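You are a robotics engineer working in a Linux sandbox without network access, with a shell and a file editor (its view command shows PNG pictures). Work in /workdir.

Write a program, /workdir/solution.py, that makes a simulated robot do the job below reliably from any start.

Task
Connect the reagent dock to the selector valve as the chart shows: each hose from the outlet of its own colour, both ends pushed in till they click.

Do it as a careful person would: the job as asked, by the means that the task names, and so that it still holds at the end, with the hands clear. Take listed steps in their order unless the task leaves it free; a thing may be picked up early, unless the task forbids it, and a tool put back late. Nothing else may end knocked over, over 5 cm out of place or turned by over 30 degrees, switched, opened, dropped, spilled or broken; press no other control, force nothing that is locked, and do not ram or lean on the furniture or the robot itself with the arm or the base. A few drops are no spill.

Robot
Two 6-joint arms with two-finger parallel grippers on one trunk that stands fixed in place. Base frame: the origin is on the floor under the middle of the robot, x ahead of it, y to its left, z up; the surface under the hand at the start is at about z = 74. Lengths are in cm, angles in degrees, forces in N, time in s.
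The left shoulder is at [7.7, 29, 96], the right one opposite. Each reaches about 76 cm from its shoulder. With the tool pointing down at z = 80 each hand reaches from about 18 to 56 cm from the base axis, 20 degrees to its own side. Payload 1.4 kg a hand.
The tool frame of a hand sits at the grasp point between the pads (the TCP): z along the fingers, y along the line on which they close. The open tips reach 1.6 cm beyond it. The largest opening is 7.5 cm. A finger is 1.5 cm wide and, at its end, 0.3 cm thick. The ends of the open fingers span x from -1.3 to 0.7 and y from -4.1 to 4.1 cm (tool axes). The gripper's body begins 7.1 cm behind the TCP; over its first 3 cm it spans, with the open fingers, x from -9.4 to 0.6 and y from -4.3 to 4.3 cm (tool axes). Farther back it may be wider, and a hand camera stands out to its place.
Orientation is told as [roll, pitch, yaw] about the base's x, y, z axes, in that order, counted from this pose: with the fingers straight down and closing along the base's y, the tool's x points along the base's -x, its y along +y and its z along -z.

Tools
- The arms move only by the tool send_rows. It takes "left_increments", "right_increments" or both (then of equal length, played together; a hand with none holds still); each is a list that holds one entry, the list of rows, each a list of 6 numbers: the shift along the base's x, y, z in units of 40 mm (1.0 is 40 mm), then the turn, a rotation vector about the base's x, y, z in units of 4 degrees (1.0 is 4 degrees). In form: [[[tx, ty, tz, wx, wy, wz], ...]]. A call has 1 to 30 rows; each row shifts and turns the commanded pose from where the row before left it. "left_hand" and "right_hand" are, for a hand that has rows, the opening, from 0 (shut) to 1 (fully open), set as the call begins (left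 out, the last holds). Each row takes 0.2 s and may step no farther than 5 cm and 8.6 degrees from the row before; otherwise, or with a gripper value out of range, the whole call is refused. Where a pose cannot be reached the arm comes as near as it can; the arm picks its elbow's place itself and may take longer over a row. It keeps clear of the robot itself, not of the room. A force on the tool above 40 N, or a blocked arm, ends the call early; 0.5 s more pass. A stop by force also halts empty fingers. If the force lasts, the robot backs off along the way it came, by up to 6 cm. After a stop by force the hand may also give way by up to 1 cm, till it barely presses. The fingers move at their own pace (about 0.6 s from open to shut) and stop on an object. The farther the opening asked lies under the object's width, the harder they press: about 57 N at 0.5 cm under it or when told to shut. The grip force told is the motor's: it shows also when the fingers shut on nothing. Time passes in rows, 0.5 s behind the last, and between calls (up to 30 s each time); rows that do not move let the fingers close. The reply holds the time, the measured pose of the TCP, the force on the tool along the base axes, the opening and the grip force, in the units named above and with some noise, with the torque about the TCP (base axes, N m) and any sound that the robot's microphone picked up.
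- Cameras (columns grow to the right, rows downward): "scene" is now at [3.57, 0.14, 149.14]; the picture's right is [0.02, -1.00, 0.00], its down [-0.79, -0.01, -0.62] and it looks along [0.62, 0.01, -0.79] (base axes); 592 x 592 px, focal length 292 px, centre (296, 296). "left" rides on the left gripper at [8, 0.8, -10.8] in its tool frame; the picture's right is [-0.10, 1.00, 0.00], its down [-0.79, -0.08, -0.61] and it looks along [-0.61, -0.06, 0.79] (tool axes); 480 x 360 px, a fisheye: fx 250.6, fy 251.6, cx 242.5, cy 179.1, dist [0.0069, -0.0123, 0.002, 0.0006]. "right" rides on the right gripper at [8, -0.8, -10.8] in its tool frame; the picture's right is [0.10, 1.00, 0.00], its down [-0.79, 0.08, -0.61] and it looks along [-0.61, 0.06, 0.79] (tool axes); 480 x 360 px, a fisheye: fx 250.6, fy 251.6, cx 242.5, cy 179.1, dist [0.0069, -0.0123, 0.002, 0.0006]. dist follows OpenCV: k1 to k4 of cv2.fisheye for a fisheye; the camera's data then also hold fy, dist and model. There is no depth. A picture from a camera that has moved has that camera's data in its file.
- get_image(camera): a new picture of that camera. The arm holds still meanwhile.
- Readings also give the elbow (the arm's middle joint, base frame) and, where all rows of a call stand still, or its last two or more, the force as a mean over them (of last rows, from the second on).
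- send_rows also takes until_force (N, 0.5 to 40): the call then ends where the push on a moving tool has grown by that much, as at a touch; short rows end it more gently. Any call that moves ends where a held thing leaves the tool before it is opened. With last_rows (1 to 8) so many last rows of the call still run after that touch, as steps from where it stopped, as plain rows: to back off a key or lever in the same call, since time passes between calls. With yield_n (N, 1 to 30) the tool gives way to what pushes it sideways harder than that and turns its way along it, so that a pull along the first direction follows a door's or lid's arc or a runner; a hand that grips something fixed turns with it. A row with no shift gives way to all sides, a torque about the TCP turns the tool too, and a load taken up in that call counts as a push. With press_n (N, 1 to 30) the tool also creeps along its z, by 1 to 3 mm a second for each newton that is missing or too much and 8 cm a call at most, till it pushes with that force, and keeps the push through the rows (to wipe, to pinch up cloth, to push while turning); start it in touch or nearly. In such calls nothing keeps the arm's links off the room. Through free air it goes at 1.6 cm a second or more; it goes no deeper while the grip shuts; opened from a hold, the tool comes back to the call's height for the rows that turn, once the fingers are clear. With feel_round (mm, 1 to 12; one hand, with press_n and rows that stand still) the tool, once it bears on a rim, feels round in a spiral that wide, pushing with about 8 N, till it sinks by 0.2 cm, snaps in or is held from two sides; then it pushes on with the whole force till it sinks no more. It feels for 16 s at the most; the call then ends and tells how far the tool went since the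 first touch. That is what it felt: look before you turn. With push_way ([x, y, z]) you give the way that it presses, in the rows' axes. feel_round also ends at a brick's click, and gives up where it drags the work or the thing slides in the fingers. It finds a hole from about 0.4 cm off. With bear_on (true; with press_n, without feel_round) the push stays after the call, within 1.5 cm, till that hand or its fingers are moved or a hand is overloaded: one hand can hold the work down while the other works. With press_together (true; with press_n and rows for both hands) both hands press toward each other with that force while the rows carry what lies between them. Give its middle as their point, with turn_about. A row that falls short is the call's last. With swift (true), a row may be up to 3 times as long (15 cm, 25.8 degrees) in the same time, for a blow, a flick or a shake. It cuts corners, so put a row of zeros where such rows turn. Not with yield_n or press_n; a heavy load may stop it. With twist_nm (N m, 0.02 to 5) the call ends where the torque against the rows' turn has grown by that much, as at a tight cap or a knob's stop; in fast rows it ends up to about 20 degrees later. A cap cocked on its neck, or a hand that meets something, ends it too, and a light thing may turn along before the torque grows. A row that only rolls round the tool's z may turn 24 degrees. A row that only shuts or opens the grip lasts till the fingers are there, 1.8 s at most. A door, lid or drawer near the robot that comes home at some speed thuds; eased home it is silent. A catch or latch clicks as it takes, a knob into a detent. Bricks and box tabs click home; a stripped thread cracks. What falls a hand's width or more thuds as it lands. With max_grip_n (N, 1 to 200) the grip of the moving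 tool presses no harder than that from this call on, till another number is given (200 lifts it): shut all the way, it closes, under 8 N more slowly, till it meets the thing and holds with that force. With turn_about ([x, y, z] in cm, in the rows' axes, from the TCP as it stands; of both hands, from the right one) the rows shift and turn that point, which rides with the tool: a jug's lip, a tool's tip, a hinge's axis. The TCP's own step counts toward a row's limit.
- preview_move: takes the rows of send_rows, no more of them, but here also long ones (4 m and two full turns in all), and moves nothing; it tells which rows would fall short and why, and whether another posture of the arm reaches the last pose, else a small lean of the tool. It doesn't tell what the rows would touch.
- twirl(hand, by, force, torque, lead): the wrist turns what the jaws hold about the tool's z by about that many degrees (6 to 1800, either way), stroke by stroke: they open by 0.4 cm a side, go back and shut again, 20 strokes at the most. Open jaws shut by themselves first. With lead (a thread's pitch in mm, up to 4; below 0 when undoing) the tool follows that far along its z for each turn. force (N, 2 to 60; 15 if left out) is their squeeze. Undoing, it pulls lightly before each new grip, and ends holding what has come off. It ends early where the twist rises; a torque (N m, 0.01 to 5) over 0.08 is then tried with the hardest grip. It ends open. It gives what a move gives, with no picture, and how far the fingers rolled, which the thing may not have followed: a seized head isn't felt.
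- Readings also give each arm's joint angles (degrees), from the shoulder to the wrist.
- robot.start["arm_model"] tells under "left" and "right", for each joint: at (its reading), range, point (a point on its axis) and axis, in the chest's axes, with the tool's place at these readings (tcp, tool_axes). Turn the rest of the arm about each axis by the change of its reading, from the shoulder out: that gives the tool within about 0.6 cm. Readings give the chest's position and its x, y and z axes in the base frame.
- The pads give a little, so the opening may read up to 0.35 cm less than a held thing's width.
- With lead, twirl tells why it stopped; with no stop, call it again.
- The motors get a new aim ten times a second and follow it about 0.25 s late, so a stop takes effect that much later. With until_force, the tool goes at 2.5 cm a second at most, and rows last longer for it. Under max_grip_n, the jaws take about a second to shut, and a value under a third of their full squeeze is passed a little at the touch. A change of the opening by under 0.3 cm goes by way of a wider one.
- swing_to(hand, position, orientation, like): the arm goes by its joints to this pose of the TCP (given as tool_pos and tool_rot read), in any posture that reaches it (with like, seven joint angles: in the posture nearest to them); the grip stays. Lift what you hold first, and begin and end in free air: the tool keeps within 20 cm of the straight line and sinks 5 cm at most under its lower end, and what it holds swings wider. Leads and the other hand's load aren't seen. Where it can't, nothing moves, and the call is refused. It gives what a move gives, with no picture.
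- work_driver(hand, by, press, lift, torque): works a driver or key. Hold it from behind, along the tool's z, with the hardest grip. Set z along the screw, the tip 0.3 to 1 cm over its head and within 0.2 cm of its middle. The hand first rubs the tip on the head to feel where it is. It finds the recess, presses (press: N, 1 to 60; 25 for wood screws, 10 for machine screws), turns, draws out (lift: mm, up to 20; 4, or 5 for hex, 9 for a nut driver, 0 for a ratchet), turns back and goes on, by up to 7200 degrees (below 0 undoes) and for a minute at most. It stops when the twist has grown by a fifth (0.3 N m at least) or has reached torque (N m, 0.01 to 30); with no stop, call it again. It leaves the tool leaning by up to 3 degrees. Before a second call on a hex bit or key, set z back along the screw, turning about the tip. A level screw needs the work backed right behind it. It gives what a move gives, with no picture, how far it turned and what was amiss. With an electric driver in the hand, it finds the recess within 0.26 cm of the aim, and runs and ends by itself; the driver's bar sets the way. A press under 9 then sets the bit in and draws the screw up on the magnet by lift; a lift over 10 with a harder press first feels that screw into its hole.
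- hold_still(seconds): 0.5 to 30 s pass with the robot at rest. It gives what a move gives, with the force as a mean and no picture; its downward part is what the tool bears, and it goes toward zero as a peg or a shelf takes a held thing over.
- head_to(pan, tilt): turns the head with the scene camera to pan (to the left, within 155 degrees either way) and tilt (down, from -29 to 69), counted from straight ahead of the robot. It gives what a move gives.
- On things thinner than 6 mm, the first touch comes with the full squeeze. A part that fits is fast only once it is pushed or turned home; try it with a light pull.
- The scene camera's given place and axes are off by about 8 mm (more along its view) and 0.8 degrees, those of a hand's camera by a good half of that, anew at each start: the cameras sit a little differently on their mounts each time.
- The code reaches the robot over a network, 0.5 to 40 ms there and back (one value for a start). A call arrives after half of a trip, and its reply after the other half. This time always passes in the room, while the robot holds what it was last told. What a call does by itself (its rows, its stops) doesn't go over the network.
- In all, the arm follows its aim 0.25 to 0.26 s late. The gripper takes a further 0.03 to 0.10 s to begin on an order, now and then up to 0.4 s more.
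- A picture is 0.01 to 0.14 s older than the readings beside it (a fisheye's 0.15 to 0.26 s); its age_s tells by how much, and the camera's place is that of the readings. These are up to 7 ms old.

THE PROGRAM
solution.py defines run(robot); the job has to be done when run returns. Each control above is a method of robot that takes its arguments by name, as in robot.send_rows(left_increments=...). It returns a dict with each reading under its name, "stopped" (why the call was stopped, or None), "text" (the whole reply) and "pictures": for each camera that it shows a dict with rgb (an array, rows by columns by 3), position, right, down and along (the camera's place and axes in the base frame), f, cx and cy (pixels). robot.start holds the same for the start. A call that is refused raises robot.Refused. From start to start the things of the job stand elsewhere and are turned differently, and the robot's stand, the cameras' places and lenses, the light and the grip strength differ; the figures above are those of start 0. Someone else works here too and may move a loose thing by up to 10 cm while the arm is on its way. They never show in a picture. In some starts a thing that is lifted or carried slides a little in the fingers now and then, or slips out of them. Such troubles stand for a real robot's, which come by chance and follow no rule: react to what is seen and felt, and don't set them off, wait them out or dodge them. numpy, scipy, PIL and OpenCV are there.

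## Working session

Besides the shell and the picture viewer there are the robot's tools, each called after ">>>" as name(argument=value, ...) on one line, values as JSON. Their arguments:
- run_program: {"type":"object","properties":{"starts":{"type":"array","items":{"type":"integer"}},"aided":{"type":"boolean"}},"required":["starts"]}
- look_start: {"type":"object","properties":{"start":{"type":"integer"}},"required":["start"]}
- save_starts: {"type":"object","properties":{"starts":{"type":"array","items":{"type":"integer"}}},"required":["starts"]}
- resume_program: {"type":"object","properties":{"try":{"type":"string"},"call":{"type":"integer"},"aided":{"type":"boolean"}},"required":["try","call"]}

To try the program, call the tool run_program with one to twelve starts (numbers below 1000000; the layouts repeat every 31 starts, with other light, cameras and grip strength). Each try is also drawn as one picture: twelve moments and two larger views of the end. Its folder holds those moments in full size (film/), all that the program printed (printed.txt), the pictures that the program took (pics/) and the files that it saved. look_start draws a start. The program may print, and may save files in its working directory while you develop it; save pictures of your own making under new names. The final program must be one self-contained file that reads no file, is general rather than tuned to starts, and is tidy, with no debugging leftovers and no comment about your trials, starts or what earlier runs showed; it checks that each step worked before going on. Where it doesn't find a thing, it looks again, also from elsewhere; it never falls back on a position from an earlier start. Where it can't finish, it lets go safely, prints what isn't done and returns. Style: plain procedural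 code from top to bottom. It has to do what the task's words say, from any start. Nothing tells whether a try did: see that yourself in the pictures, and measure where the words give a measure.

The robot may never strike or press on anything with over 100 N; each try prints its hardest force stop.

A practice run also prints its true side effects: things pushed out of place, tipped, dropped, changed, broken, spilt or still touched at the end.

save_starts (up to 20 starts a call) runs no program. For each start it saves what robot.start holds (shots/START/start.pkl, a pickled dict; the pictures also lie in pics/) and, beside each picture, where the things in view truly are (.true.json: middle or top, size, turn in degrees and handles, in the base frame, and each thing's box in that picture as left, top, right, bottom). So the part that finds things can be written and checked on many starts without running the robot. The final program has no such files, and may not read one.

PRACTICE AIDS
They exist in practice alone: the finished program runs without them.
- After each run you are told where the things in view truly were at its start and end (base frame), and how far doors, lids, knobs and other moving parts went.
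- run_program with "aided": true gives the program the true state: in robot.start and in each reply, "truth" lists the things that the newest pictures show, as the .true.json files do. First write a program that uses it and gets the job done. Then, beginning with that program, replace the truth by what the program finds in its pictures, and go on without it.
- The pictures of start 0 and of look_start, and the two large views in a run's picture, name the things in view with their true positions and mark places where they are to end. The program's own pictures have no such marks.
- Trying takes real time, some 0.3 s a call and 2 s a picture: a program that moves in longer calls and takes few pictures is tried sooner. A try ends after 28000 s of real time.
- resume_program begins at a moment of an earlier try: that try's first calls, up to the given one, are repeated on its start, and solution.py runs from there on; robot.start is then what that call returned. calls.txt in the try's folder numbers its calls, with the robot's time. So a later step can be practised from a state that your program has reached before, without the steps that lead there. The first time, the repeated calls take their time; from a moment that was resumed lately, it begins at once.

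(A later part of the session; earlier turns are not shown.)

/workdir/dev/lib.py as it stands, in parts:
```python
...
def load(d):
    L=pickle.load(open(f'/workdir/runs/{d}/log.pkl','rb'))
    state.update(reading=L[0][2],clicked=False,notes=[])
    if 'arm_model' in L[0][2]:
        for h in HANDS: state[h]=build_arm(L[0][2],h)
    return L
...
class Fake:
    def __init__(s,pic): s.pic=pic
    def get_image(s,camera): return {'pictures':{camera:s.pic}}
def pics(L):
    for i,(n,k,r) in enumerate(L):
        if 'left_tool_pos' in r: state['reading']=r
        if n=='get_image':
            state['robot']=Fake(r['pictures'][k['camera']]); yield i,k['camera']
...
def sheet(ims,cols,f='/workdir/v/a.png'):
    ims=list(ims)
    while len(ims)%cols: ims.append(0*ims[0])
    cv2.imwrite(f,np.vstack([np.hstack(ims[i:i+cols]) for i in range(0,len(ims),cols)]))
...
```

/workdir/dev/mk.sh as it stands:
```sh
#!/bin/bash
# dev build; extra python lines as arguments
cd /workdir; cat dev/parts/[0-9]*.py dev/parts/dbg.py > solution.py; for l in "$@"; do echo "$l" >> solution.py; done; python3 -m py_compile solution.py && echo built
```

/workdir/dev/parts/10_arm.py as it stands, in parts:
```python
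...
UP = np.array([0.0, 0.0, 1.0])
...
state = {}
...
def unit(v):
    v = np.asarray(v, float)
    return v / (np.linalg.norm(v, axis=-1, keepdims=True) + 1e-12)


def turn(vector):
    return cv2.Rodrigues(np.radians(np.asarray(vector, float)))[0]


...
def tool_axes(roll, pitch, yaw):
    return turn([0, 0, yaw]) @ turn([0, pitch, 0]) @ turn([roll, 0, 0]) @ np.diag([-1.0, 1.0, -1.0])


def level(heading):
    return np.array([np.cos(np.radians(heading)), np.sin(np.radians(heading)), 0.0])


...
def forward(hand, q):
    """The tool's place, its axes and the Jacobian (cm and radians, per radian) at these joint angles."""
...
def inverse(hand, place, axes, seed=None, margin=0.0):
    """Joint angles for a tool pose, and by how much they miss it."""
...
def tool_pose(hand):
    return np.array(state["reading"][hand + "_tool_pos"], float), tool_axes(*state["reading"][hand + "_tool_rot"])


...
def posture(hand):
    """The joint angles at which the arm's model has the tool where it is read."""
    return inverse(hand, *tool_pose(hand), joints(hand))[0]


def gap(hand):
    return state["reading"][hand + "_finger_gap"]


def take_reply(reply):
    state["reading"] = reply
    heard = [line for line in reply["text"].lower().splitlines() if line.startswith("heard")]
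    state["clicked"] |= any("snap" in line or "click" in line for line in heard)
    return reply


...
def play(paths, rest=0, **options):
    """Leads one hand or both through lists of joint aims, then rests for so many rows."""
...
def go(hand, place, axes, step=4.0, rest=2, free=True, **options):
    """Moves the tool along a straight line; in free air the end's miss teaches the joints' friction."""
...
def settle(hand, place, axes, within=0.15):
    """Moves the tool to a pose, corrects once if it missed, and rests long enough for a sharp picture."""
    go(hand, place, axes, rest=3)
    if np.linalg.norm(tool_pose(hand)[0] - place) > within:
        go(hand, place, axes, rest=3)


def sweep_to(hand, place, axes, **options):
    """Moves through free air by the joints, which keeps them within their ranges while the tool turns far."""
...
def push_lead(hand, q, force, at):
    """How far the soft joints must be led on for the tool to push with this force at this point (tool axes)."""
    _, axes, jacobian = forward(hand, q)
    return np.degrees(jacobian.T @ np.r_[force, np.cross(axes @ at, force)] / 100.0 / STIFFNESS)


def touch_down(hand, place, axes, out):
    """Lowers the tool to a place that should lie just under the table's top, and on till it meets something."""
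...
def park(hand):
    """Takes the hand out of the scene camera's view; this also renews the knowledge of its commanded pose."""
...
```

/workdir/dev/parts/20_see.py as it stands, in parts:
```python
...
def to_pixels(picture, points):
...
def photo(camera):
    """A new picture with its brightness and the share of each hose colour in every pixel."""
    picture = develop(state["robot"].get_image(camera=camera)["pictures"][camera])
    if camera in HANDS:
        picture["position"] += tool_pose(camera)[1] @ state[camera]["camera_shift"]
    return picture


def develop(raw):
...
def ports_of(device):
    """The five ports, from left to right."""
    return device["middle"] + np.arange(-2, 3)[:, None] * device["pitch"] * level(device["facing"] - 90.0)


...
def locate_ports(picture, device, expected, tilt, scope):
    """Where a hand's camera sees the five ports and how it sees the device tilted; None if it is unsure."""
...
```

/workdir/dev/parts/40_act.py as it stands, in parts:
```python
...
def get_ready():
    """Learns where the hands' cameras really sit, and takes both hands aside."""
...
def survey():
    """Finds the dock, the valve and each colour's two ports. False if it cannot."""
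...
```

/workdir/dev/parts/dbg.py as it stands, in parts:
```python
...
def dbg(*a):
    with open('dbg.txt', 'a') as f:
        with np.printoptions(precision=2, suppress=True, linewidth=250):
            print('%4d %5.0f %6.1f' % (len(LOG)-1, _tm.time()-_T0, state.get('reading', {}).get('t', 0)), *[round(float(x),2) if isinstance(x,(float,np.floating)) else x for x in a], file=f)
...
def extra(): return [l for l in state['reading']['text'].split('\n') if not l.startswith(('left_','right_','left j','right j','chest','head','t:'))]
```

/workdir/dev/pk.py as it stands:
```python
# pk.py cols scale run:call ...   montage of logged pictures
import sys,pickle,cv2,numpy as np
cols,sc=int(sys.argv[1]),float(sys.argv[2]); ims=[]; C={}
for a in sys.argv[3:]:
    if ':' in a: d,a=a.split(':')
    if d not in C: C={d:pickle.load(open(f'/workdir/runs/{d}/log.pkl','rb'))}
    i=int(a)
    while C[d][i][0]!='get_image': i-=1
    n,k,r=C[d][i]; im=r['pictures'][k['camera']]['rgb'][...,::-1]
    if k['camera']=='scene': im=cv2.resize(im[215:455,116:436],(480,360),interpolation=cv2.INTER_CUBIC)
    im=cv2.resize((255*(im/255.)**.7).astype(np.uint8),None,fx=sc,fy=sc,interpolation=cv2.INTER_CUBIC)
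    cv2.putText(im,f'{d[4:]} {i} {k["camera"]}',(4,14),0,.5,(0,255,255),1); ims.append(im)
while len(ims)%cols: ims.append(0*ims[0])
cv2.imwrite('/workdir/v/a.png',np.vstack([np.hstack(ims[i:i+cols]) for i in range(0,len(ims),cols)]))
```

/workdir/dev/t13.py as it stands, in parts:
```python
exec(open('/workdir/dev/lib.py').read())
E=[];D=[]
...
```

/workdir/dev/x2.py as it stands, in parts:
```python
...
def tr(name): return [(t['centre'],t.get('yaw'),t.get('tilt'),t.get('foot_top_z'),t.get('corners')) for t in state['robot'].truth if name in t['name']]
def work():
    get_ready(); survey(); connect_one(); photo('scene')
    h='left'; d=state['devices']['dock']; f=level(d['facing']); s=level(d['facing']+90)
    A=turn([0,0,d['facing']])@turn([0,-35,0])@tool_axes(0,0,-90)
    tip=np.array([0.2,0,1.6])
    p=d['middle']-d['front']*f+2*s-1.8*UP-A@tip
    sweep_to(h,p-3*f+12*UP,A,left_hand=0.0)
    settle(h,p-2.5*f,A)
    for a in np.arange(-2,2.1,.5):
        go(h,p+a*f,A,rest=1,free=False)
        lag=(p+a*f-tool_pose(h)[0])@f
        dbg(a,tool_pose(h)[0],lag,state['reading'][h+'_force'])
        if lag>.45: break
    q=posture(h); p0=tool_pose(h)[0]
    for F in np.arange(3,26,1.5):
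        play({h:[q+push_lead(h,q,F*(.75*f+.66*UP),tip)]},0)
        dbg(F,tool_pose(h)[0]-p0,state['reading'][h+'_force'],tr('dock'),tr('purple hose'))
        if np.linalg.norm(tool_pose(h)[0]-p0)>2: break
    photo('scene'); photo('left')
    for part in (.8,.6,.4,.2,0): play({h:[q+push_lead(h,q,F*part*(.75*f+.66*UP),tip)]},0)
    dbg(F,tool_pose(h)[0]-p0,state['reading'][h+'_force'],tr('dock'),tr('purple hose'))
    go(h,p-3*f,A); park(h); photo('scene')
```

```bash
cd /workdir; tail -7 runs/026_start18/dbg.txt | cut -c1-130; python3 dev/tr.py 026_start18 44 49
```

```text
  43    29   64.2 0.0 [45.25 27.03 79.98] 0.12 [-7.9, 0.3, 3.0]
  44    29   65.1 0.5 [45.37 27.09 79.72] 0.5 [-10.1, -0.1, 4.4]
  45    40   73.0 3.0 [0.05 0.   0.06] [-3.0, -0.6, -1.0] [([53.2, 24.8, 77.3], -85.0, 0, [74.0, 80.7], None)] [([45.7, 22.7, 74.3
  46    42   73.8 4.5 [0.1  0.06 0.14] [-4.1, 0.6, -1.4] [([53.2, 24.8, 77.3], -85.0, 0, [74.0, 80.7], None)] [([45.7, 22.7, 74.3]
  47    43   74.5 6.0 [0.11 0.15 0.21] [-4.4, -2.0, -1.0] [([53.2, 24.8, 77.3], -85.0, 0, [74.0, 80.7], None)] [([45.7, 22.7, 74.3
  48    44   75.2 7.5 [0.18 0.13 0.27] [-5.8, 0.3, -3.1] [([53.2, 24.8, 77.3], -85.0, 0, [74.0, 80.7], None)] [([45.7, 22.7, 74.3]
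  49    46   76.4 END {'blue': ['dock', 'valve'], 'green': ['dock', 'valve'], 'red': ['dock', 'valve'], 'purple': ['dock', 'valve'
44 l 2 [45.4 27.1 79.7] [ 34.2   0.3 -86.3] [-10.1  -0.1   4.4] 0.01 
45 l 1 [45.4 27.1 79.8] [ 34.2   0.4 -86.3] [-3.  -0.6 -1. ] 0.0 
46 l 1 [45.5 27.1 79.9] [ 34.3   0.5 -86.3] [-4.1  0.6 -1.4] 0.0 
47 l 1 [45.5 27.2 79.9] [ 34.4   0.6 -86.2] [-4.4 -2.  -1. ] 0.0 
48 l 1 [45.5 27.2 80. ] [ 34.5   0.6 -86.2] [-5.8  0.3 -3.1] 0.0 
49 l 1 [45.3 27.1 79.7] [ 34.    0.3 -86.3] [-0.3 -0.5 -0.2] 0.0 row 1 (left hand): the arm was blocked (hand on s
```

```bash
cd /workdir; python3 - <<'E'
s=open('dev/x2.py').read()
a=s.index("    for F in np.arange(3"); 
s=s[:a]+'''    R=state['robot']; way=(.77*f+.64*UP); st=(-.64*f+.77*UP)
    def log(*a): dbg(*a,tool_pose(h)[0]-p0,state['reading'][h+'_tool_rot'],state['reading'][h+'_force'],tr('dock')[0][:4],tr('purple hose')[0][4],extra())
    play({h:[q+push_lead(h,q,6*(.75*f+.66*UP),tip)]},0); log('ff')
    for F,up in ((6,0),(9,0),(9,.4),(12,0),(12,.4),(15,0),(15,.4),(18,0),(18,.4),(21,0),(21,.4)):
        take_reply(R.send_rows(left_increments=[[[*(st*up/4/4),0,0,0]]*4],press_n=F,push_way=way.tolist(),bear_on=True)); log(F,up)
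        if np.linalg.norm(tool_pose(h)[0]-p0)>2 or state['reading']['stopped']: break
    photo('scene'); photo('left'); log('held')
    take_reply(R.send_rows(left_increments=[[[0]*6]*10],press_n=1,push_way=way.tolist())); log('ease')
    take_reply(R.send_rows(left_increments=[[[0]*6]*10],press_n=1,push_way=way.tolist())); log('ease')
    photo('scene')
'''
open('dev/x2.py','w').write(s)
E
dev/mk.sh "$(cat dev/x2.py)"
```

```text
built
```

>>> resume_program(try="024_start18", call=44, aided=true)

```text
start 18: the program ran to its end; ended at 87 s after 12 calls; force stops 0; side effects: none; picture: runs/027_start18/film.png
truly, at the start (base frame, cm): blue hose middle [31.7, 12.0, 74.3]; blue coupling middle [32.0, 39.3, 74.7], turned 1.0 degrees; blue coupling middle [32.0, -15.3, 74.6], turned 0.0 degrees; green hose middle [38.6, -0.6, 74.3]; green coupling middle [39.9, 26.7, 74.7], turned -1.0 degrees; green coupling middle [37.7, -27.8, 74.6], turned -2.0 degrees; red hose middle [27.5, 3.8, 74.3]; red coupling middle [28.2, 31.0, 74.7], turned 0.0 degrees; red coupling middle [27.4, -23.5, 74.6], turned -1.0 degrees; purple hose middle [45.6, 17.3, 74.3]; purple coupling middle [49.1, 44.3, 74.6], turned -5.0 degrees; purple coupling middle [42.4, -9.7, 74.6], turned -7.0 degrees; orange hose middle [35.1, 11.0, 74.3]; orange coupling middle [35.4, 38.3, 74.7], turned 1.0 degrees; orange coupling middle [35.4, -16.3, 74.6], turned 0.0 degrees; reagent dock middle [53.2, 24.8, 77.3], turned -85.0 degrees
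truly, at the end (base frame, cm): blue hose middle [31.7, 12.0, 74.3]; blue coupling middle [32.0, 39.3, 74.7], turned 1.0 degrees; blue coupling middle [32.0, -15.3, 74.6], turned 0.0 degrees; green hose middle [38.6, -0.6, 74.3]; green coupling middle [39.9, 26.7, 74.7], turned -1.0 degrees; green coupling middle [37.7, -27.8, 74.6], turned -2.0 degrees; red hose middle [27.5, 3.8, 74.3]; red coupling middle [28.2, 31.0, 74.7], turned 0.0 degrees; red coupling middle [27.4, -23.5, 74.6], turned -1.0 degrees; purple hose middle [46.0, 23.0, 74.3]; purple coupling middle [37.4, 43.0, 74.7], turned 74.0 degrees; purple coupling middle [43.2, -3.4, 74.6], turned -9.0 degrees; orange hose middle [35.1, 11.0, 74.3]; orange coupling middle [35.4, 38.3, 74.7], turned 1.0 degrees; orange coupling middle [35.4, -16.3, 74.6], turned 0.0 degrees; reagent dock middle [53.6, 25.0, 77.3], turned -87.0 degrees
```

```bash
cd /workdir; awk '$1>44' runs/027_start18/dbg.txt | cut -c1-420
```

```text
  45    21   73.3 ff [0.14 0.08 0.18] [34.4, 0.6, -86.3] [-5.5, -0.3, -3.5] ([53.2, 24.8, 77.3], -85.0, 0, [74.0, 80.7]) [[47.3, 38.3, 74.2], [38.6, 42.1, 74.8], [43.5, -1.4, 74.6], [43.5, -1.4, 74.6]] []
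  46    25   74.6 6 0 [0.21 0.17 0.31] [33.6, 0.8, -86.2] [-12.1, 0.2, -4.3] ([53.2, 24.8, 77.3], -85.0, 0, [74.0, 80.7]) [[47.3, 38.3, 74.2], [38.6, 42.1, 74.8], [43.5, -1.4, 74.6], [43.5, -1.4, 74.6]] []
  47    27   75.9 9 0 [0.28 0.19 0.56] [31.8, 1.4, -86.3] [-13.1, 0.8, -3.5] ([53.2, 24.8, 77.3], -85.0, 0, [74.0, 80.7]) [[47.3, 38.3, 74.2], [38.6, 42.1, 74.8], [43.5, -1.4, 74.6], [43.5, -1.4, 74.6]] []
  48    28   77.3 9 0.4 [0.41 0.23 0.85] [30.1, 1.6, -86.4] [-13.6, -0.7, -4.3] ([53.2, 24.8, 77.3], -85.0, 0, [74.0, 80.7]) [[47.3, 38.3, 74.2], [38.6, 42.1, 74.8], [43.5, -1.4, 74.6], [43.5, -1.4, 74.6]] []
  49    30   78.6 12 0 [0.56 0.31 1.26] [27.7, 1.7, -86.6] [-18.2, -0.6, -3.4] ([53.2, 24.8, 77.3], -85.0, 0, [74.0, 80.7]) [[47.3, 38.3, 74.2], [38.6, 42.1, 74.8], [43.5, -1.4, 74.6], [43.5, -1.4, 74.6]] []
  50    34   79.9 12 0.4 [0.69 0.33 1.76] [25.9, 1.9, -86.7] [-18.9, 0.9, -4.1] ([53.2, 24.8, 77.3], -85.0, 0, [74.0, 80.7]) [[47.3, 38.3, 74.2], [38.6, 42.1, 74.8], [43.5, -1.4, 74.6], [43.5, -1.4, 74.6]] []
  51    39   81.3 15 0 [1.06 0.51 2.56] [24.1, 1.9, -86.7] [-22.6, 0.5, -4.2] ([53.4, 24.9, 77.3], -86.0, 0, [74.0, 80.7]) [[47.5, 38.9, 74.2], [39.1, 42.0, 74.8], [43.5, -1.3, 74.6], [43.5, -1.3, 74.6]] []
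  53    43   81.3 held [1.06 0.51 2.56] [24.1, 1.9, -86.7] [-22.6, 0.5, -4.2] ([53.4, 24.9, 77.3], -86.0, 0, [74.0, 80.7]) [[47.5, 38.9, 74.2], [39.1, 42.0, 74.8], [43.5, -1.3, 74.6], [43.5, -1.3, 74.6]] []
  54    50   84.8 ease [0.93 0.34 2.52] [22.8, 1.6, -86.7] [-0.6, -0.5, 0.2] ([53.6, 25.0, 77.3], -87.0, 0, [74.0, 80.7]) [[48.2, 38.7, 74.2], [39.4, 42.0, 74.8], [43.6, -1.1, 74.6], [43.6, -1.1, 74.6]] ['stops so far: 1', 'stopped in row 10 (left hand): the arm was blocked (hand on something outside); the commanded pose is now the measured one']
  55    54   87.3 ease [3.55 0.28 5.2 ] [25.2, 1.0, -86.4] [-8.4, 1.4, 0.7] ([53.6, 25.0, 77.3], -87.0, 0, [74.0, 80.7]) [[48.2, 38.7, 74.2], [39.4, 42.0, 74.8], [43.6, -1.1, 74.6], [43.6, -1.1, 74.6]] ['stops so far: 1']
  56    56   87.3 END {'blue': ['dock', 'valve'], 'green': ['dock', 'valve'], 'red': ['dock', 'valve'], 'purple': ['dock', 'valve'], 'orange': ['dock', 'valve']} {'blue': 0, 'green': 0, 'red': 0, 'purple': 0, 'orange': 0}
```

```bash
cd /workdir; cat > /tmp/c.py <<'E'
exec(open('/workdir/dev/lib.py').read())
L=load('022_start18')
ims=[]
for i,c in pics(L):
    if i in (10,13):
        p=develop(state['robot'].get_image(c)['pictures'][c])
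        t=[t for t in L[i][2]['truth'] if 'dock' in t['name']][0]
        f=level(t['yaw']+90); s=level(t['yaw']+180)
        a,b=np.mgrid[10:-10:-.025,17:-3:-.025]
        for z in (80.2,80.7):
            P=np.array(t['centre'])*[1,1,0]+a[...,None]*f+b[...,None]*s+z*UP
            px=to_pixels(p,P).astype(np.float32)
            im=cv2.remap(p['rgb'][...,::-1].copy(),px[...,0],px[...,1],cv2.INTER_CUBIC)
            im=(255*(im/255.)**.7).astype(np.uint8)
            for k in range(-10,11,2): cv2.line(im,(0,400-40*k),(14,400-40*k),(0,0,255)); cv2.putText(im,str(k),(16,404-40*k),0,.4,(0,0,255))
            for k in range(-2,17,2): cv2.line(im,(680-40*k,786),(680-40*k,800),(0,0,255)); cv2.putText(im,str(k),(676-40*k,782),0,.4,(0,0,255))
            if z>80.5: ims.append(im)
sheet(ims,2)
E
python3 /tmp/c.py
```

```text
Traceback (most recent call last):
  File "/tmp/c.py", line 7, in <module>
    t=[t for t in L[i][2]['truth'] if 'dock' in t['name']][0]
      ~~~~~~~~~~~~~~~~~~~~~~~~~~~~~~~~~~~~~~~~~~~~~~~~~~~~^^^
IndexError: list index out of range
```

View /workdir/v/a.png

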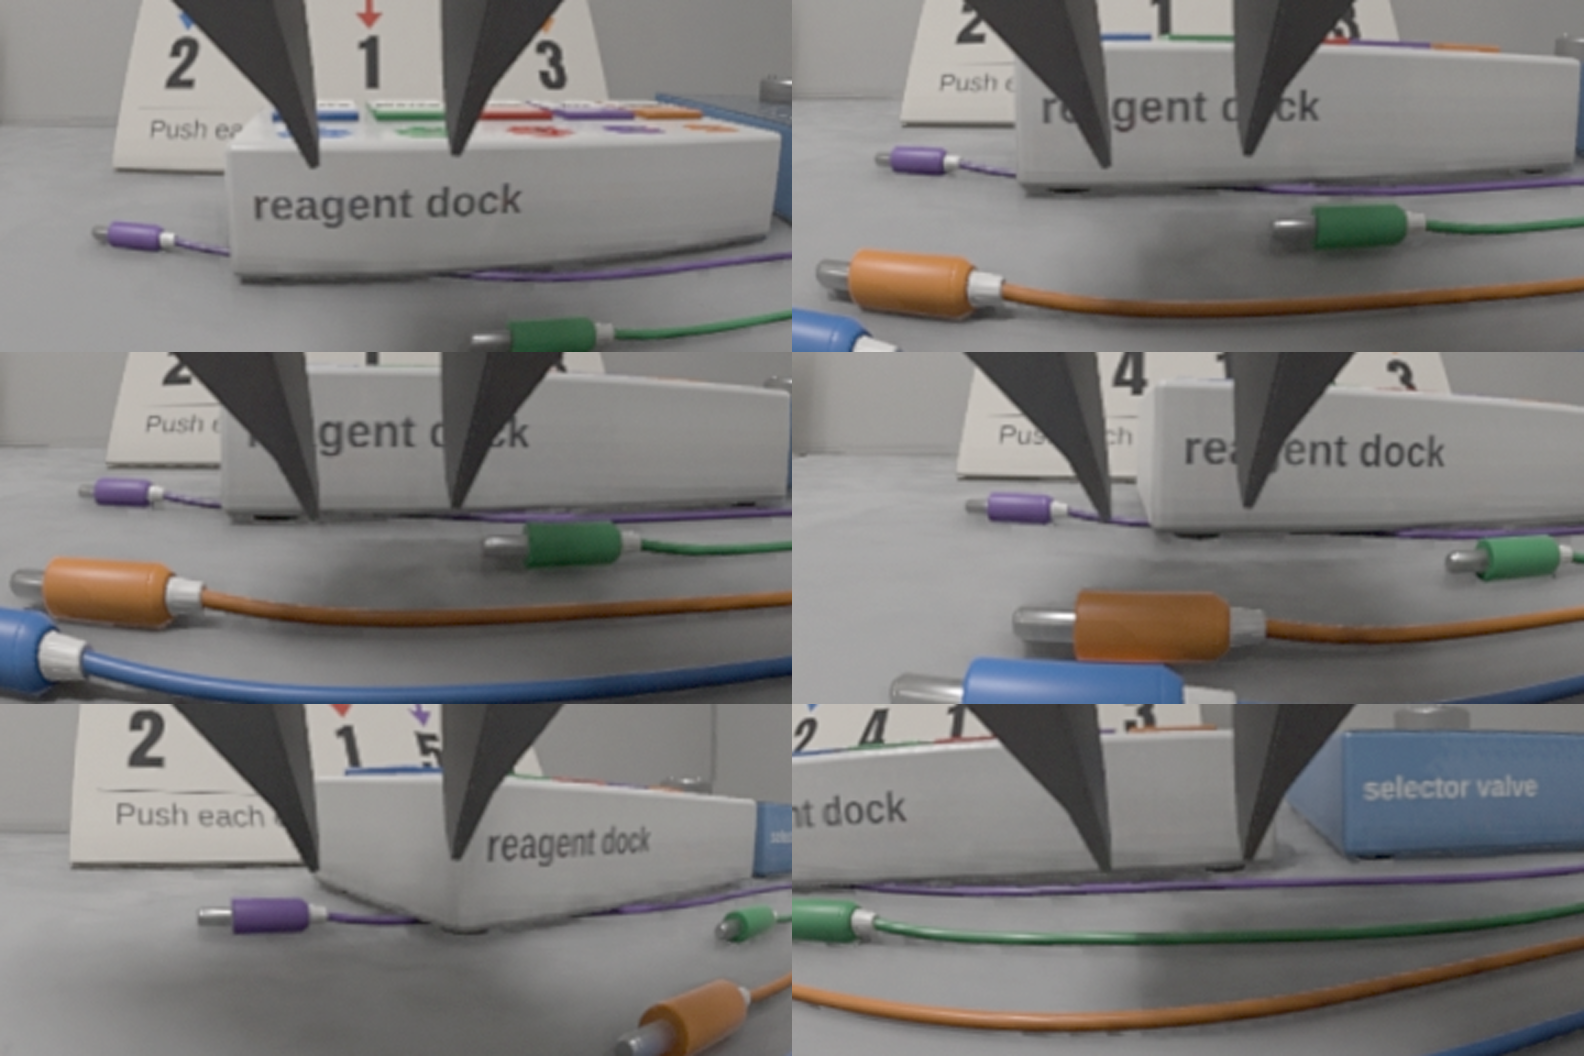

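View /workdir/runs/027_start18/film.png

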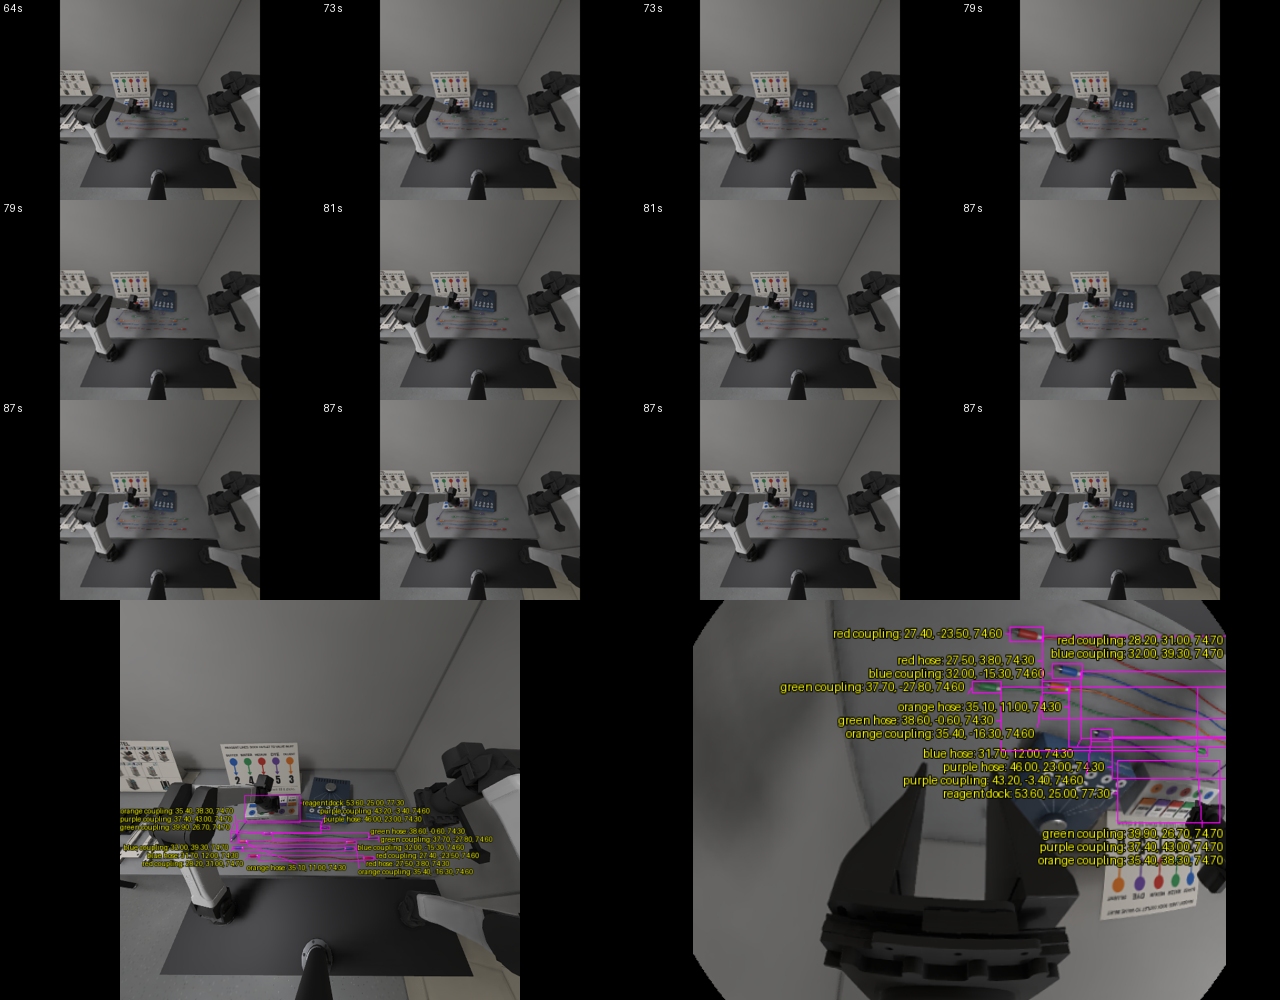

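```bash
cd /workdir; sed -i "s/t=\[t for t in L\[i\]\[2\]\['truth'\] if 'dock' in t\['name'\]\]\[0\]/t=dict(centre=[53.2,24.8,77.3],yaw=-85)/" /tmp/c.py; python3 /tmp/c.py
```

```text
(no output)
```

View /workdir/v/a.png

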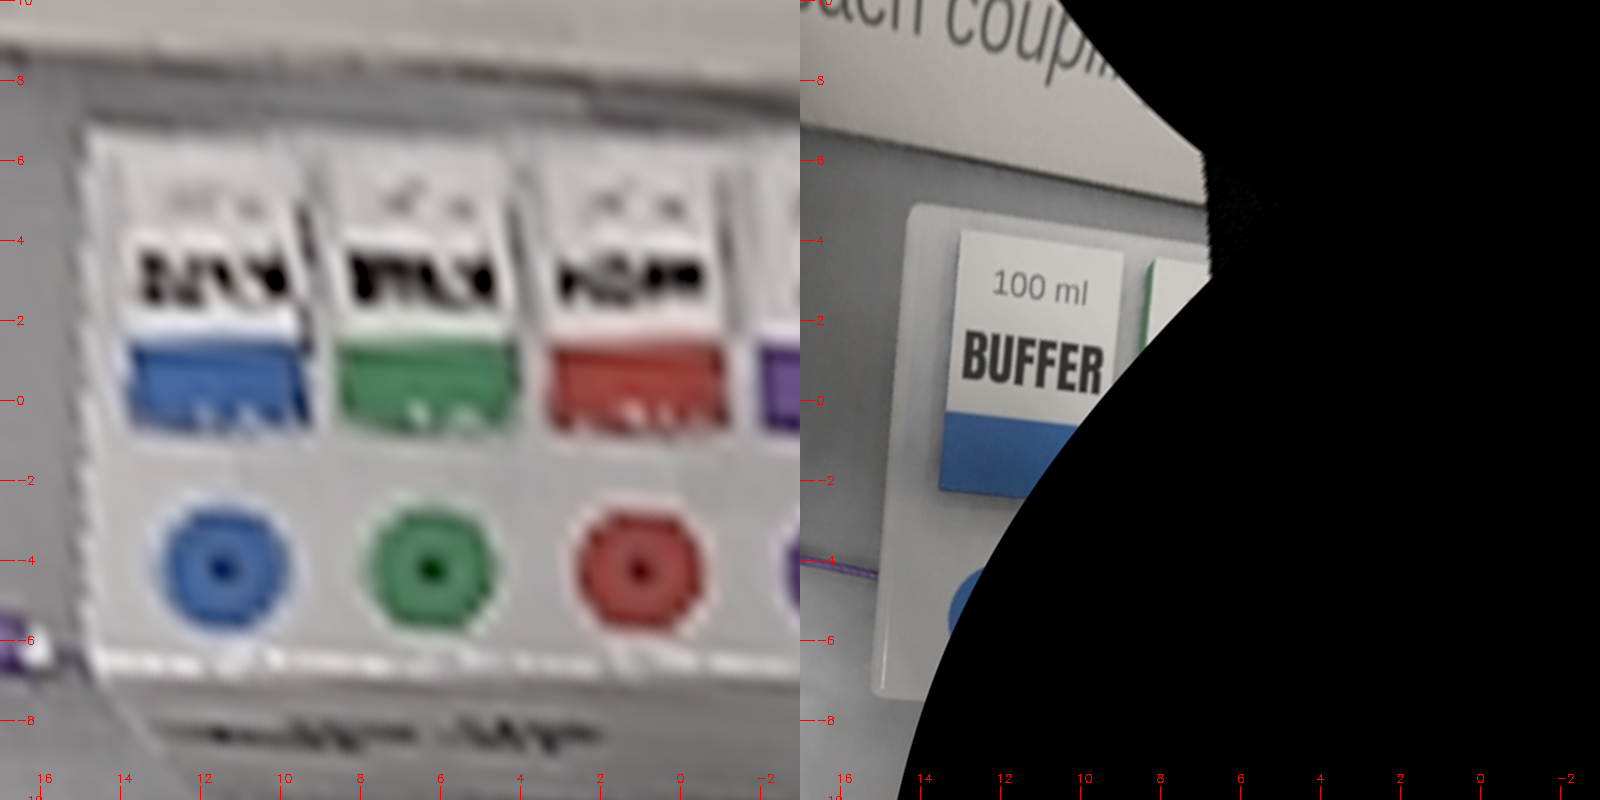

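```bash
cd /workdir; cat > dev/x3.py <<'E'
REPLAY=('runs/022_start18',9)
def tr(name): return [(t['centre'],t.get('yaw'),t.get('tilt'),t.get('foot_top_z'),t.get('corners')) for t in state['robot'].truth if name in t['name']]
def work():
    get_ready(); survey()
    h='left'; d=state['devices']['dock']; f=level(d['facing']); s=level(d['facing']+90)
    A=tool_axes(0,-8,d['facing'])
    ports=ports_of(d)
    sweep_to(h,ports[1]+3*f-2*s+12*UP,A,left_hand=5.0/7.5)
    go(h,ports[1]+3*f-2*s+10*UP,A,rest=3)
    seen=locate_ports(photo(h),d,ports,np.eye(3),1.0); dbg(seen,ports); ports,tilt=seen
    settle(h,ports[0]+5*f+4.5*UP,A)
    seen=locate_ports(photo(h),d,ports,tilt,.35); dbg(seen)
    if seen: ports,tilt=seen
    s=unit(ports[0]-ports[4]); n=tilt@UP; f=np.cross(s,n)
    A=np.array([f,s,n]).T@tool_axes(0,-3,0)
    p=ports[0]+5*f+1.6*n
    settle(h,p+1.3*n,A,.15); photo(h)
    touch_down(h,p-.1*n,A,n); play({h:[]},2); photo(h); dbg(tool_pose(h)[0]-p,gap(h))
    play({h:[]},5,left_hand=0.0); photo(h); dbg(tool_pose(h)[0]-p,gap(h),state['reading']['left_finger_force'])
    if gap(h)<3: return
    q=posture(h); p0=tool_pose(h)[0]
    for F in np.arange(4,30,2.):
        try: play({h:[q+push_lead(h,q,F*UP,np.array([0,0,1.4]))]},1)
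        except Trouble as t: dbg(t); break
        dbg(F,tool_pose(h)[0]-p0,state['reading'][h+'_force'],gap(h),tr('dock'))
        if np.linalg.norm(tool_pose(h)[0]-p0)>2: break
    photo(h)
E
dev/mk.sh "$(cat dev/x3.py)"
```

```text
built
```

>>> resume_program(try="022_start18", call=9, aided=true)

```text
start 18: the program ran to its end; ended at 28 s after 15 calls; force stops 0; side effects: line dock is still touched; picture: runs/028_start18/film.png
truly, at the start (base frame, cm): blue hose middle [31.7, 12.0, 74.3]; blue coupling middle [32.0, 39.3, 74.7], turned 1.0 degrees; blue coupling middle [32.0, -15.3, 74.6], turned 0.0 degrees; green hose middle [38.6, -0.6, 74.3]; green coupling middle [39.9, 26.7, 74.7], turned -1.0 degrees; green coupling middle [37.7, -27.8, 74.6], turned -2.0 degrees; red hose middle [27.5, 3.8, 74.3]; red coupling middle [28.2, 31.0, 74.7], turned 0.0 degrees; red coupling middle [27.4, -23.5, 74.6], turned -1.0 degrees; purple hose middle [45.6, 17.3, 74.3]; purple coupling middle [49.1, 44.3, 74.6], turned -5.0 degrees; purple coupling middle [42.4, -9.7, 74.6], turned -7.0 degrees; orange hose middle [35.1, 11.0, 74.3]; orange coupling middle [35.4, 38.3, 74.7], turned 1.0 degrees; orange coupling middle [35.4, -16.3, 74.6], turned 0.0 degrees; reagent dock middle [53.2, 24.8, 77.3], turned -85.0 degrees
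truly, at the end (base frame, cm): blue hose middle [31.7, 12.0, 74.3]; blue coupling middle [32.0, 39.3, 74.7], turned 1.0 degrees; blue coupling middle [32.0, -15.3, 74.6], turned 0.0 degrees; green hose middle [38.6, -0.6, 74.3]; green coupling middle [39.9, 26.7, 74.7], turned -1.0 degrees; green coupling middle [37.7, -27.8, 74.6], turned -2.0 degrees; red hose middle [27.5, 3.8, 74.3]; red coupling middle [28.2, 31.0, 74.7], turned 0.0 degrees; red coupling middle [27.4, -23.5, 74.6], turned -1.0 degrees; purple hose middle [45.6, 17.3, 74.3]; purple coupling middle [49.1, 44.3, 74.6], turned -5.0 degrees; purple coupling middle [42.4, -9.7, 74.6], turned -7.0 degrees; orange hose middle [35.1, 11.0, 74.3]; orange coupling middle [35.4, 38.3, 74.7], turned 1.0 degrees; orange coupling middle [35.4, -16.3, 74.6], turned 0.0 degrees; reagent dock middle [53.2, 24.8, 77.3], turned -85.0 degrees
```

```bash
cd /workdir; awk '$1>9' runs/028_start18/dbg.txt | cut -c1-220
```

```text
  12    14   15.1 (array([[49.09, 35.64, 80.29],
       [49.18, 30.35, 80.05],
       [49.27, 25.06, 79.8 ],
       [49.36, 19.76, 79.55],
       [49.46, 14.47, 79.31]]), array([[ 1.  ,  0.05, -0.07],
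       [-0.06,  1.  , -0.05],
       [ 0.06,  0.05,  1.  ]])) [[48.46 36.17 80.2 ]
 [48.83 30.89 80.2 ]
 [49.2  25.6  80.2 ]
 [49.57 20.31 80.2 ]
 [49.94 15.03 80.2 ]]
  15    19   19.2 (array([[48.11, 35.38, 80.02],
       [48.17, 30.08, 79.75],
       [48.23, 24.79, 79.48],
       [48.3 , 19.5 , 79.2 ],
       [48.36, 14.21, 78.93]]), array([[ 1.  ,  0.06, -0.06],
       [-0.06,  1.  , -0.05],
       [ 0.06,  0.06,  1.  ]]))
  19    27   23.7     down 0.7 0.47 [-14.4, 0.3, 1.0]
  20    28   24.8     down 0.0 0.48 [-1.9, 0.3, 2.3]
  22    31   25.7 [ 0.06 -0.04  0.36] 5.02
  24    36   27.8 [0.11 0.09 0.39] 0.0 35.6
  24    36   27.8 END {'blue': ['dock', 'valve'], 'green': ['dock', 'valve'], 'red': ['dock', 'valve'], 'purple': ['dock', 'valve'], 'orange': ['dock', 'valve']} {'blue': 0, 'green': 0, 'red': 0, 'purple': 0, 'orange': 0
```

```bash
cd /workdir; python3 dev/pk.py 2 1.6 028_start18:15 18 22 24; python3 dev/tr.py 028_start18 16 24
```

```text
16 l 4 [52.8 35.1 83.2] [ 3.  -6.6  0.2] [17.1  1.3 -0.4] 5.02 
17 l 4 [52.7 35.3 83. ] [ 2.7 -6.5  0.4] [-7.  -1.7  0.4] 5.02 
18 get_image left
19 l 2 [53.  35.2 83. ] [ 3.  -7.1  0.3] [-14.4   0.3   1. ] 5.02 
20 l 3 [53.1 35.3 82.3] [ 2.9 -7.4  0.3] [-1.9  0.3  2.3] 5.02 
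21 l 2 [53.  35.3 82.3] [ 2.9 -7.3  0.3] [-3.  -0.4  3.3] 5.02 
22 get_image left
23 l 5 [53.1 35.4 82.3] [ 3.1 -7.3  0.2] [5.  0.9 5.6] 0.0 
24 get_image left
```

View /workdir/v/a.png

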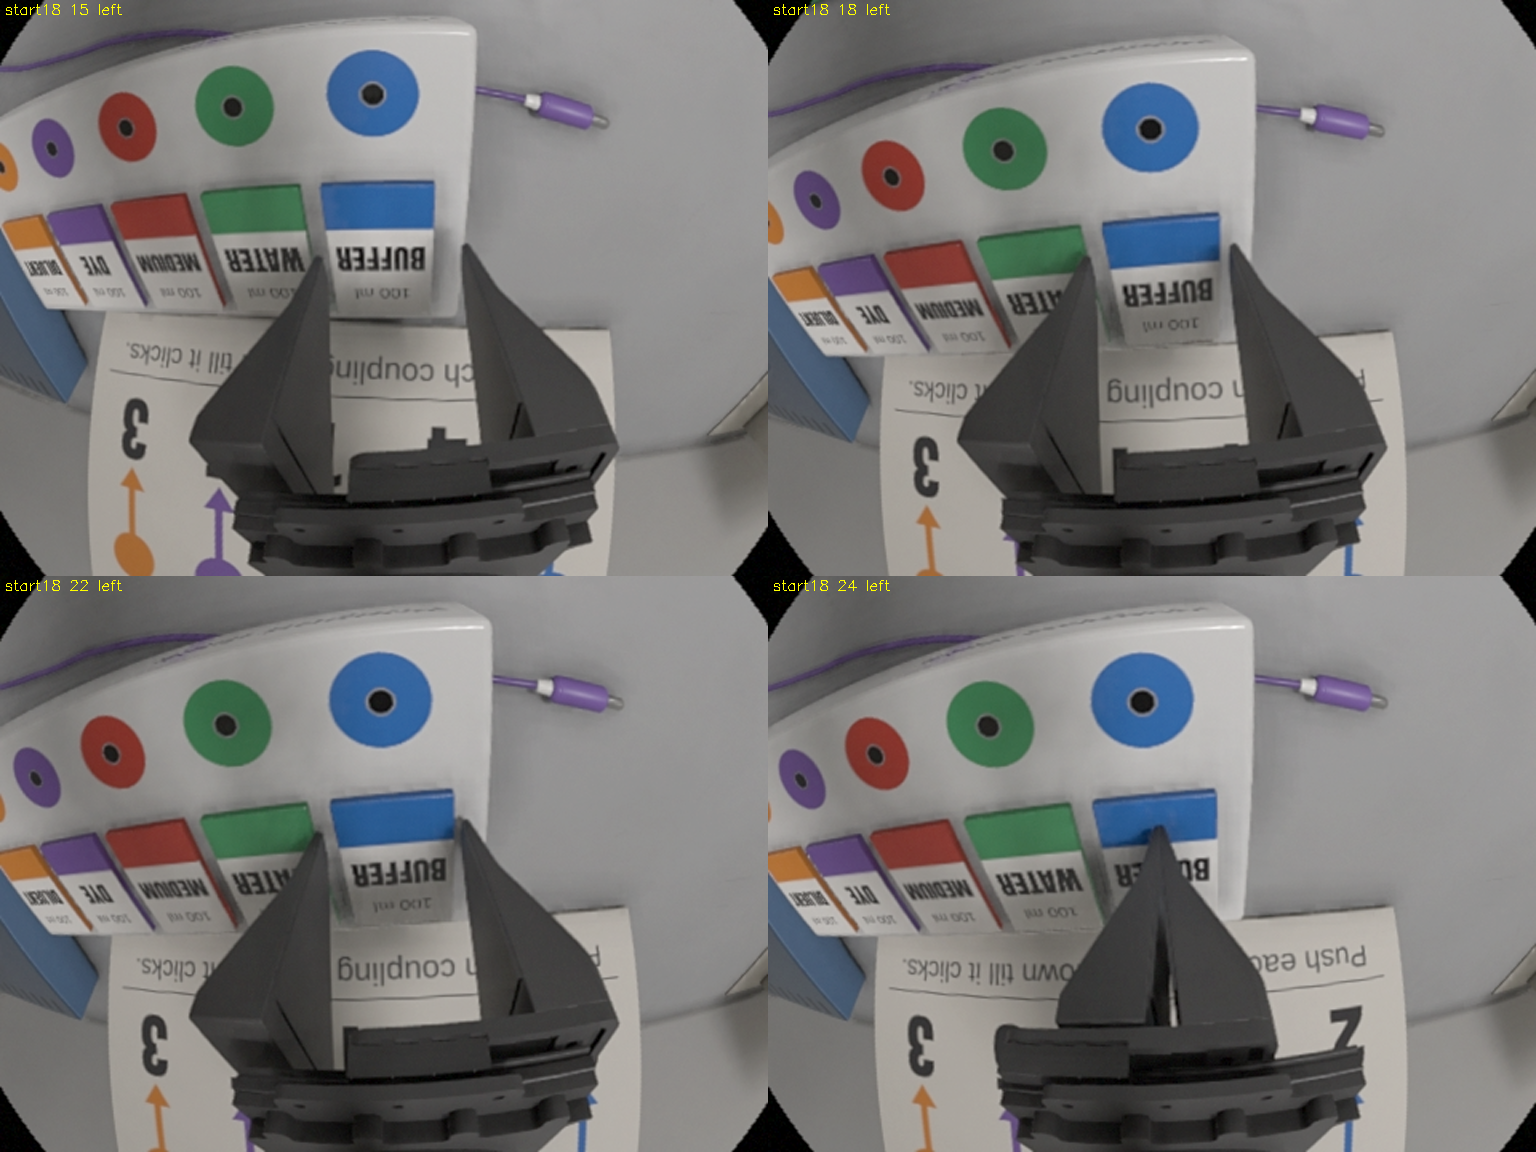

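```bash
cd /workdir; python3 - <<'E'
s=open('dev/x3.py').read()
s=s.replace("REPLAY=('runs/022_start18',9)","REPLAY=('runs/028_start18',15)")
s=s.replace("p=ports[0]+5*f+1.6*n","p=ports[0]+5*f+1.6*n+.15*s")
s=s.replace("    touch_down(h,p-.1*n,A,n); play({h:[]},2); photo(h); dbg(tool_pose(h)[0]-p,gap(h))\n",
"""    for a in (.7,.2,-.3,-.8,-1.3):
        go(h,p+a*n,A,rest=2,free=False); dbg(a,tool_pose(h)[0]-p,state['reading']['left_force'])
    photo(h)
""")
open('dev/x3.py','w').write(s)
E
dev/mk.sh "$(cat dev/x3.py)"
```

```text
built
```

>>> resume_program(try="028_start18", call=15, aided=true)

```text
start 18: the program ran to its end; ended at 45 s after 25 calls; force stops 0; side effects: line dock is still touched; picture: runs/029_start18/film.png
truly, at the start (base frame, cm): blue hose middle [31.7, 12.0, 74.3]; blue coupling middle [32.0, 39.3, 74.7], turned 1.0 degrees; blue coupling middle [32.0, -15.3, 74.6], turned 0.0 degrees; green hose middle [38.6, -0.6, 74.3]; green coupling middle [39.9, 26.7, 74.7], turned -1.0 degrees; green coupling middle [37.7, -27.8, 74.6], turned -2.0 degrees; red hose middle [27.5, 3.8, 74.3]; red coupling middle [28.2, 31.0, 74.7], turned 0.0 degrees; red coupling middle [27.4, -23.5, 74.6], turned -1.0 degrees; purple hose middle [45.6, 17.3, 74.3]; purple coupling middle [49.1, 44.3, 74.6], turned -5.0 degrees; purple coupling middle [42.4, -9.7, 74.6], turned -7.0 degrees; orange hose middle [35.1, 11.0, 74.3]; orange coupling middle [35.4, 38.3, 74.7], turned 1.0 degrees; orange coupling middle [35.4, -16.3, 74.6], turned 0.0 degrees; reagent dock middle [53.2, 24.8, 77.3], turned -85.0 degrees
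truly, at the end (base frame, cm): blue hose middle [31.7, 12.0, 74.3]; blue coupling middle [32.0, 39.3, 74.7], turned 1.0 degrees; blue coupling middle [32.0, -15.3, 74.6], turned 0.0 degrees; green hose middle [38.6, -0.6, 74.3]; green coupling middle [39.9, 26.7, 74.7], turned -1.0 degrees; green coupling middle [37.7, -27.8, 74.6], turned -2.0 degrees; red hose middle [27.5, 3.8, 74.3]; red coupling middle [28.2, 31.0, 74.7], turned 0.0 degrees; red coupling middle [27.4, -23.5, 74.6], turned -1.0 degrees; purple hose middle [45.6, 17.3, 74.3]; purple coupling middle [49.1, 44.3, 74.7], turned -3.0 degrees; purple coupling middle [42.4, -9.7, 74.6], turned -7.0 degrees; orange hose middle [35.1, 11.0, 74.3]; orange coupling middle [35.4, 38.3, 74.7], turned 1.0 degrees; orange coupling middle [35.4, -16.3, 74.6], turned 0.0 degrees; reagent dock middle [53.2, 24.8, 77.4], turned -85.0 degrees
```

```bash
cd /workdir; awk '$1>15 && $1<100 && $2<900' runs/029_start18/dbg.txt | grep -v '^  *\[' | cut -c1-220
```

```text
  19    24   26.1 0.7 [ 0.33 -0.12  1.34] [-8.5, 0.3, 1.5]
  20    25   27.2 0.2 [-0.06 -0.05  0.35] [-7.9, -0.6, 2.3]
  21    26   28.3 -0.3 [-0.09 -0.02 -0.04] [-3.7, 0.0, 2.4]
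  22    27   29.5 -0.8 [ 0.06  0.   -0.16] [-2.2, 0.1, 5.0]
  23    30   30.6 -1.3 [ 0.07  0.03 -0.2 ] [-0.1, -0.1, 7.1]
  26    38   32.5 [ 0.08  0.   -0.2 ] 4.36 50.0
  27    40   33.6 4.0 [-0.05 -0.12  0.29] [-6.0, -2.2, -3.3] 4.36 [([53.2, 24.8, 77.3], -85.0, 0, [74.0, 80.7], None)]
  28    41   34.5 6.0 [-0.02 -0.11  0.34] [-0.4, -0.5, -4.2] 4.36 [([53.2, 24.8, 77.3], -85.0, 0, [74.0, 80.7], None)]
  29    43   35.5 8.0 [-0.07 -0.12  0.39] [-11.8, -1.6, -8.1] 4.36 [([53.2, 24.8, 77.3], -85.0, 0, [74.0, 80.7], None)]
  30    45   36.4 10.0 [-0.04 -0.08  0.44] [-5.3, 0.1, -9.5] 4.36 [([53.2, 24.8, 77.3], -85.0, 0, [74.0, 80.7], None)]
  31    47   37.3 12.0 [-0.02 -0.06  0.49] [-4.1, -1.1, -9.2] 4.36 [([53.2, 24.8, 77.3], -85.0, 0, [74.0, 80.7], None)]
  32    49   38.3 14.0 [-0.03 -0.07  0.53] [-5.2, -0.4, -12.0] 4.36 [([53.2, 24.8, 77.3], -85.0, 0, [74.0, 80.7], None)]
  33    51   39.2 16.0 [-0.03 -0.04  0.58] [-6.2, -0.9, -13.7] 4.36 [([53.2, 24.8, 77.3], -85.0, 0, [74.0, 80.7], None)]
  34    53   40.1 18.0 [0.01 0.   0.67] [4.1, 0.0, -15.4] 4.36 [([53.2, 24.8, 77.4], -85.0, 0, [74.0, 80.7], None)]
  35    56   41.1 20.0 [-0.02 -0.05  0.71] [-1.9, -0.2, -16.5] 4.36 [([53.2, 24.8, 77.4], -85.0, 0, [74.0, 80.7], None)]
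  36    57   42.0 22.0 [ 0.01 -0.01  0.75] [-2.1, -0.6, -19.0] 4.36 [([53.2, 24.8, 77.4], -85.0, 0, [74.0, 80.7], None)]
  37    59   42.9 24.0 [-0.03  0.04  0.82] [-3.6, -1.3, -21.0] 4.36 [([53.2, 24.8, 77.4], -85.0, 0, [74.0, 80.7], None)]
  38    60   43.9 26.0 [0.   0.   0.89] [-1.8, -0.8, -21.7] 4.36 [([53.2, 24.8, 77.4], -85.0, 0, [74.0, 80.8], None)]
  39    62   44.8 28.0 [0.06 0.03 0.98] [1.1, -1.0, -21.6] 4.36 [([53.2, 24.8, 77.4], -85.0, 0, [74.0, 80.8], None)]
  40    64   44.8 END {'blue': ['dock', 'valve'], 'green': ['dock', 'valve'], 'red': ['dock', 'valve'], 'purple': ['dock', 'valve'], 'orange': ['dock', 'valve']} {'blue': 0, 'green': 0, 'red': 0, 'purple': 0, 'orange': 0
```

```bash
cd /workdir; python3 - <<'E'
s=open('dev/x3.py').read()
s=s.replace("REPLAY=('runs/028_start18',15)","REPLAY=('runs/029_start18',26)")
a=s.index("    for F in np.arange(4,30")
s=s[:a]+'''    def log(*a): dbg(*a,tool_pose(h)[0]-p0,state['reading'][h+'_tool_rot'],state['reading'][h+'_force'],gap(h),tr('dock')[0][:4],tr('purple coupling'))
    A0=tool_pose(h)[1]; pivot=p0-22.6*s
    def aim(F,rise,ang):
        R=turn([0,0,-ang]); w,_=inverse(h,pivot+R@(p0-pivot)+rise*UP,R@turn(np.degrees(rise/23)*f)@A0,q)
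        return w+push_lead(h,w,F*UP,np.array([0,0,1.4]))
    dbg(forward(h,aim(28,0,0))[0]-p0)
    play({h:[aim(F,0,0) for F in (5,10,15,20,24)]},1); log(24)
    for F,rise in ((26,.5),(28,1),(28,1.5),(28,2),(29,2.4),(30,2.8),(32,2.8),(34,2.8)):
        play({h:[aim(F,rise,0)]},1); log(F,rise)
        if (tool_pose(h)[0]-p0)[2]>1.9: break
    photo(h)
    for ang in (3,6,9,11):
        play({h:[aim(F,rise,ang-1),aim(F,rise,ang)]},1); log(ang)
    photo(h)
    for part in (.8,.6,.3,0):
        play({h:[aim(F*(part+.1),rise*part,ang),aim(F*part,rise*part,ang)]},0); log(part)
    play({h:[]},3,left_hand=5.0/7.5); go(h,tool_pose(h)[0]+5*UP,tool_pose(h)[1]); photo(h); park(h); photo('scene'); dbg(tr('purple'))
'''
open('dev/x3.py','w').write(s)
E
dev/mk.sh "$(cat dev/x3.py)"
```

```text
built
```

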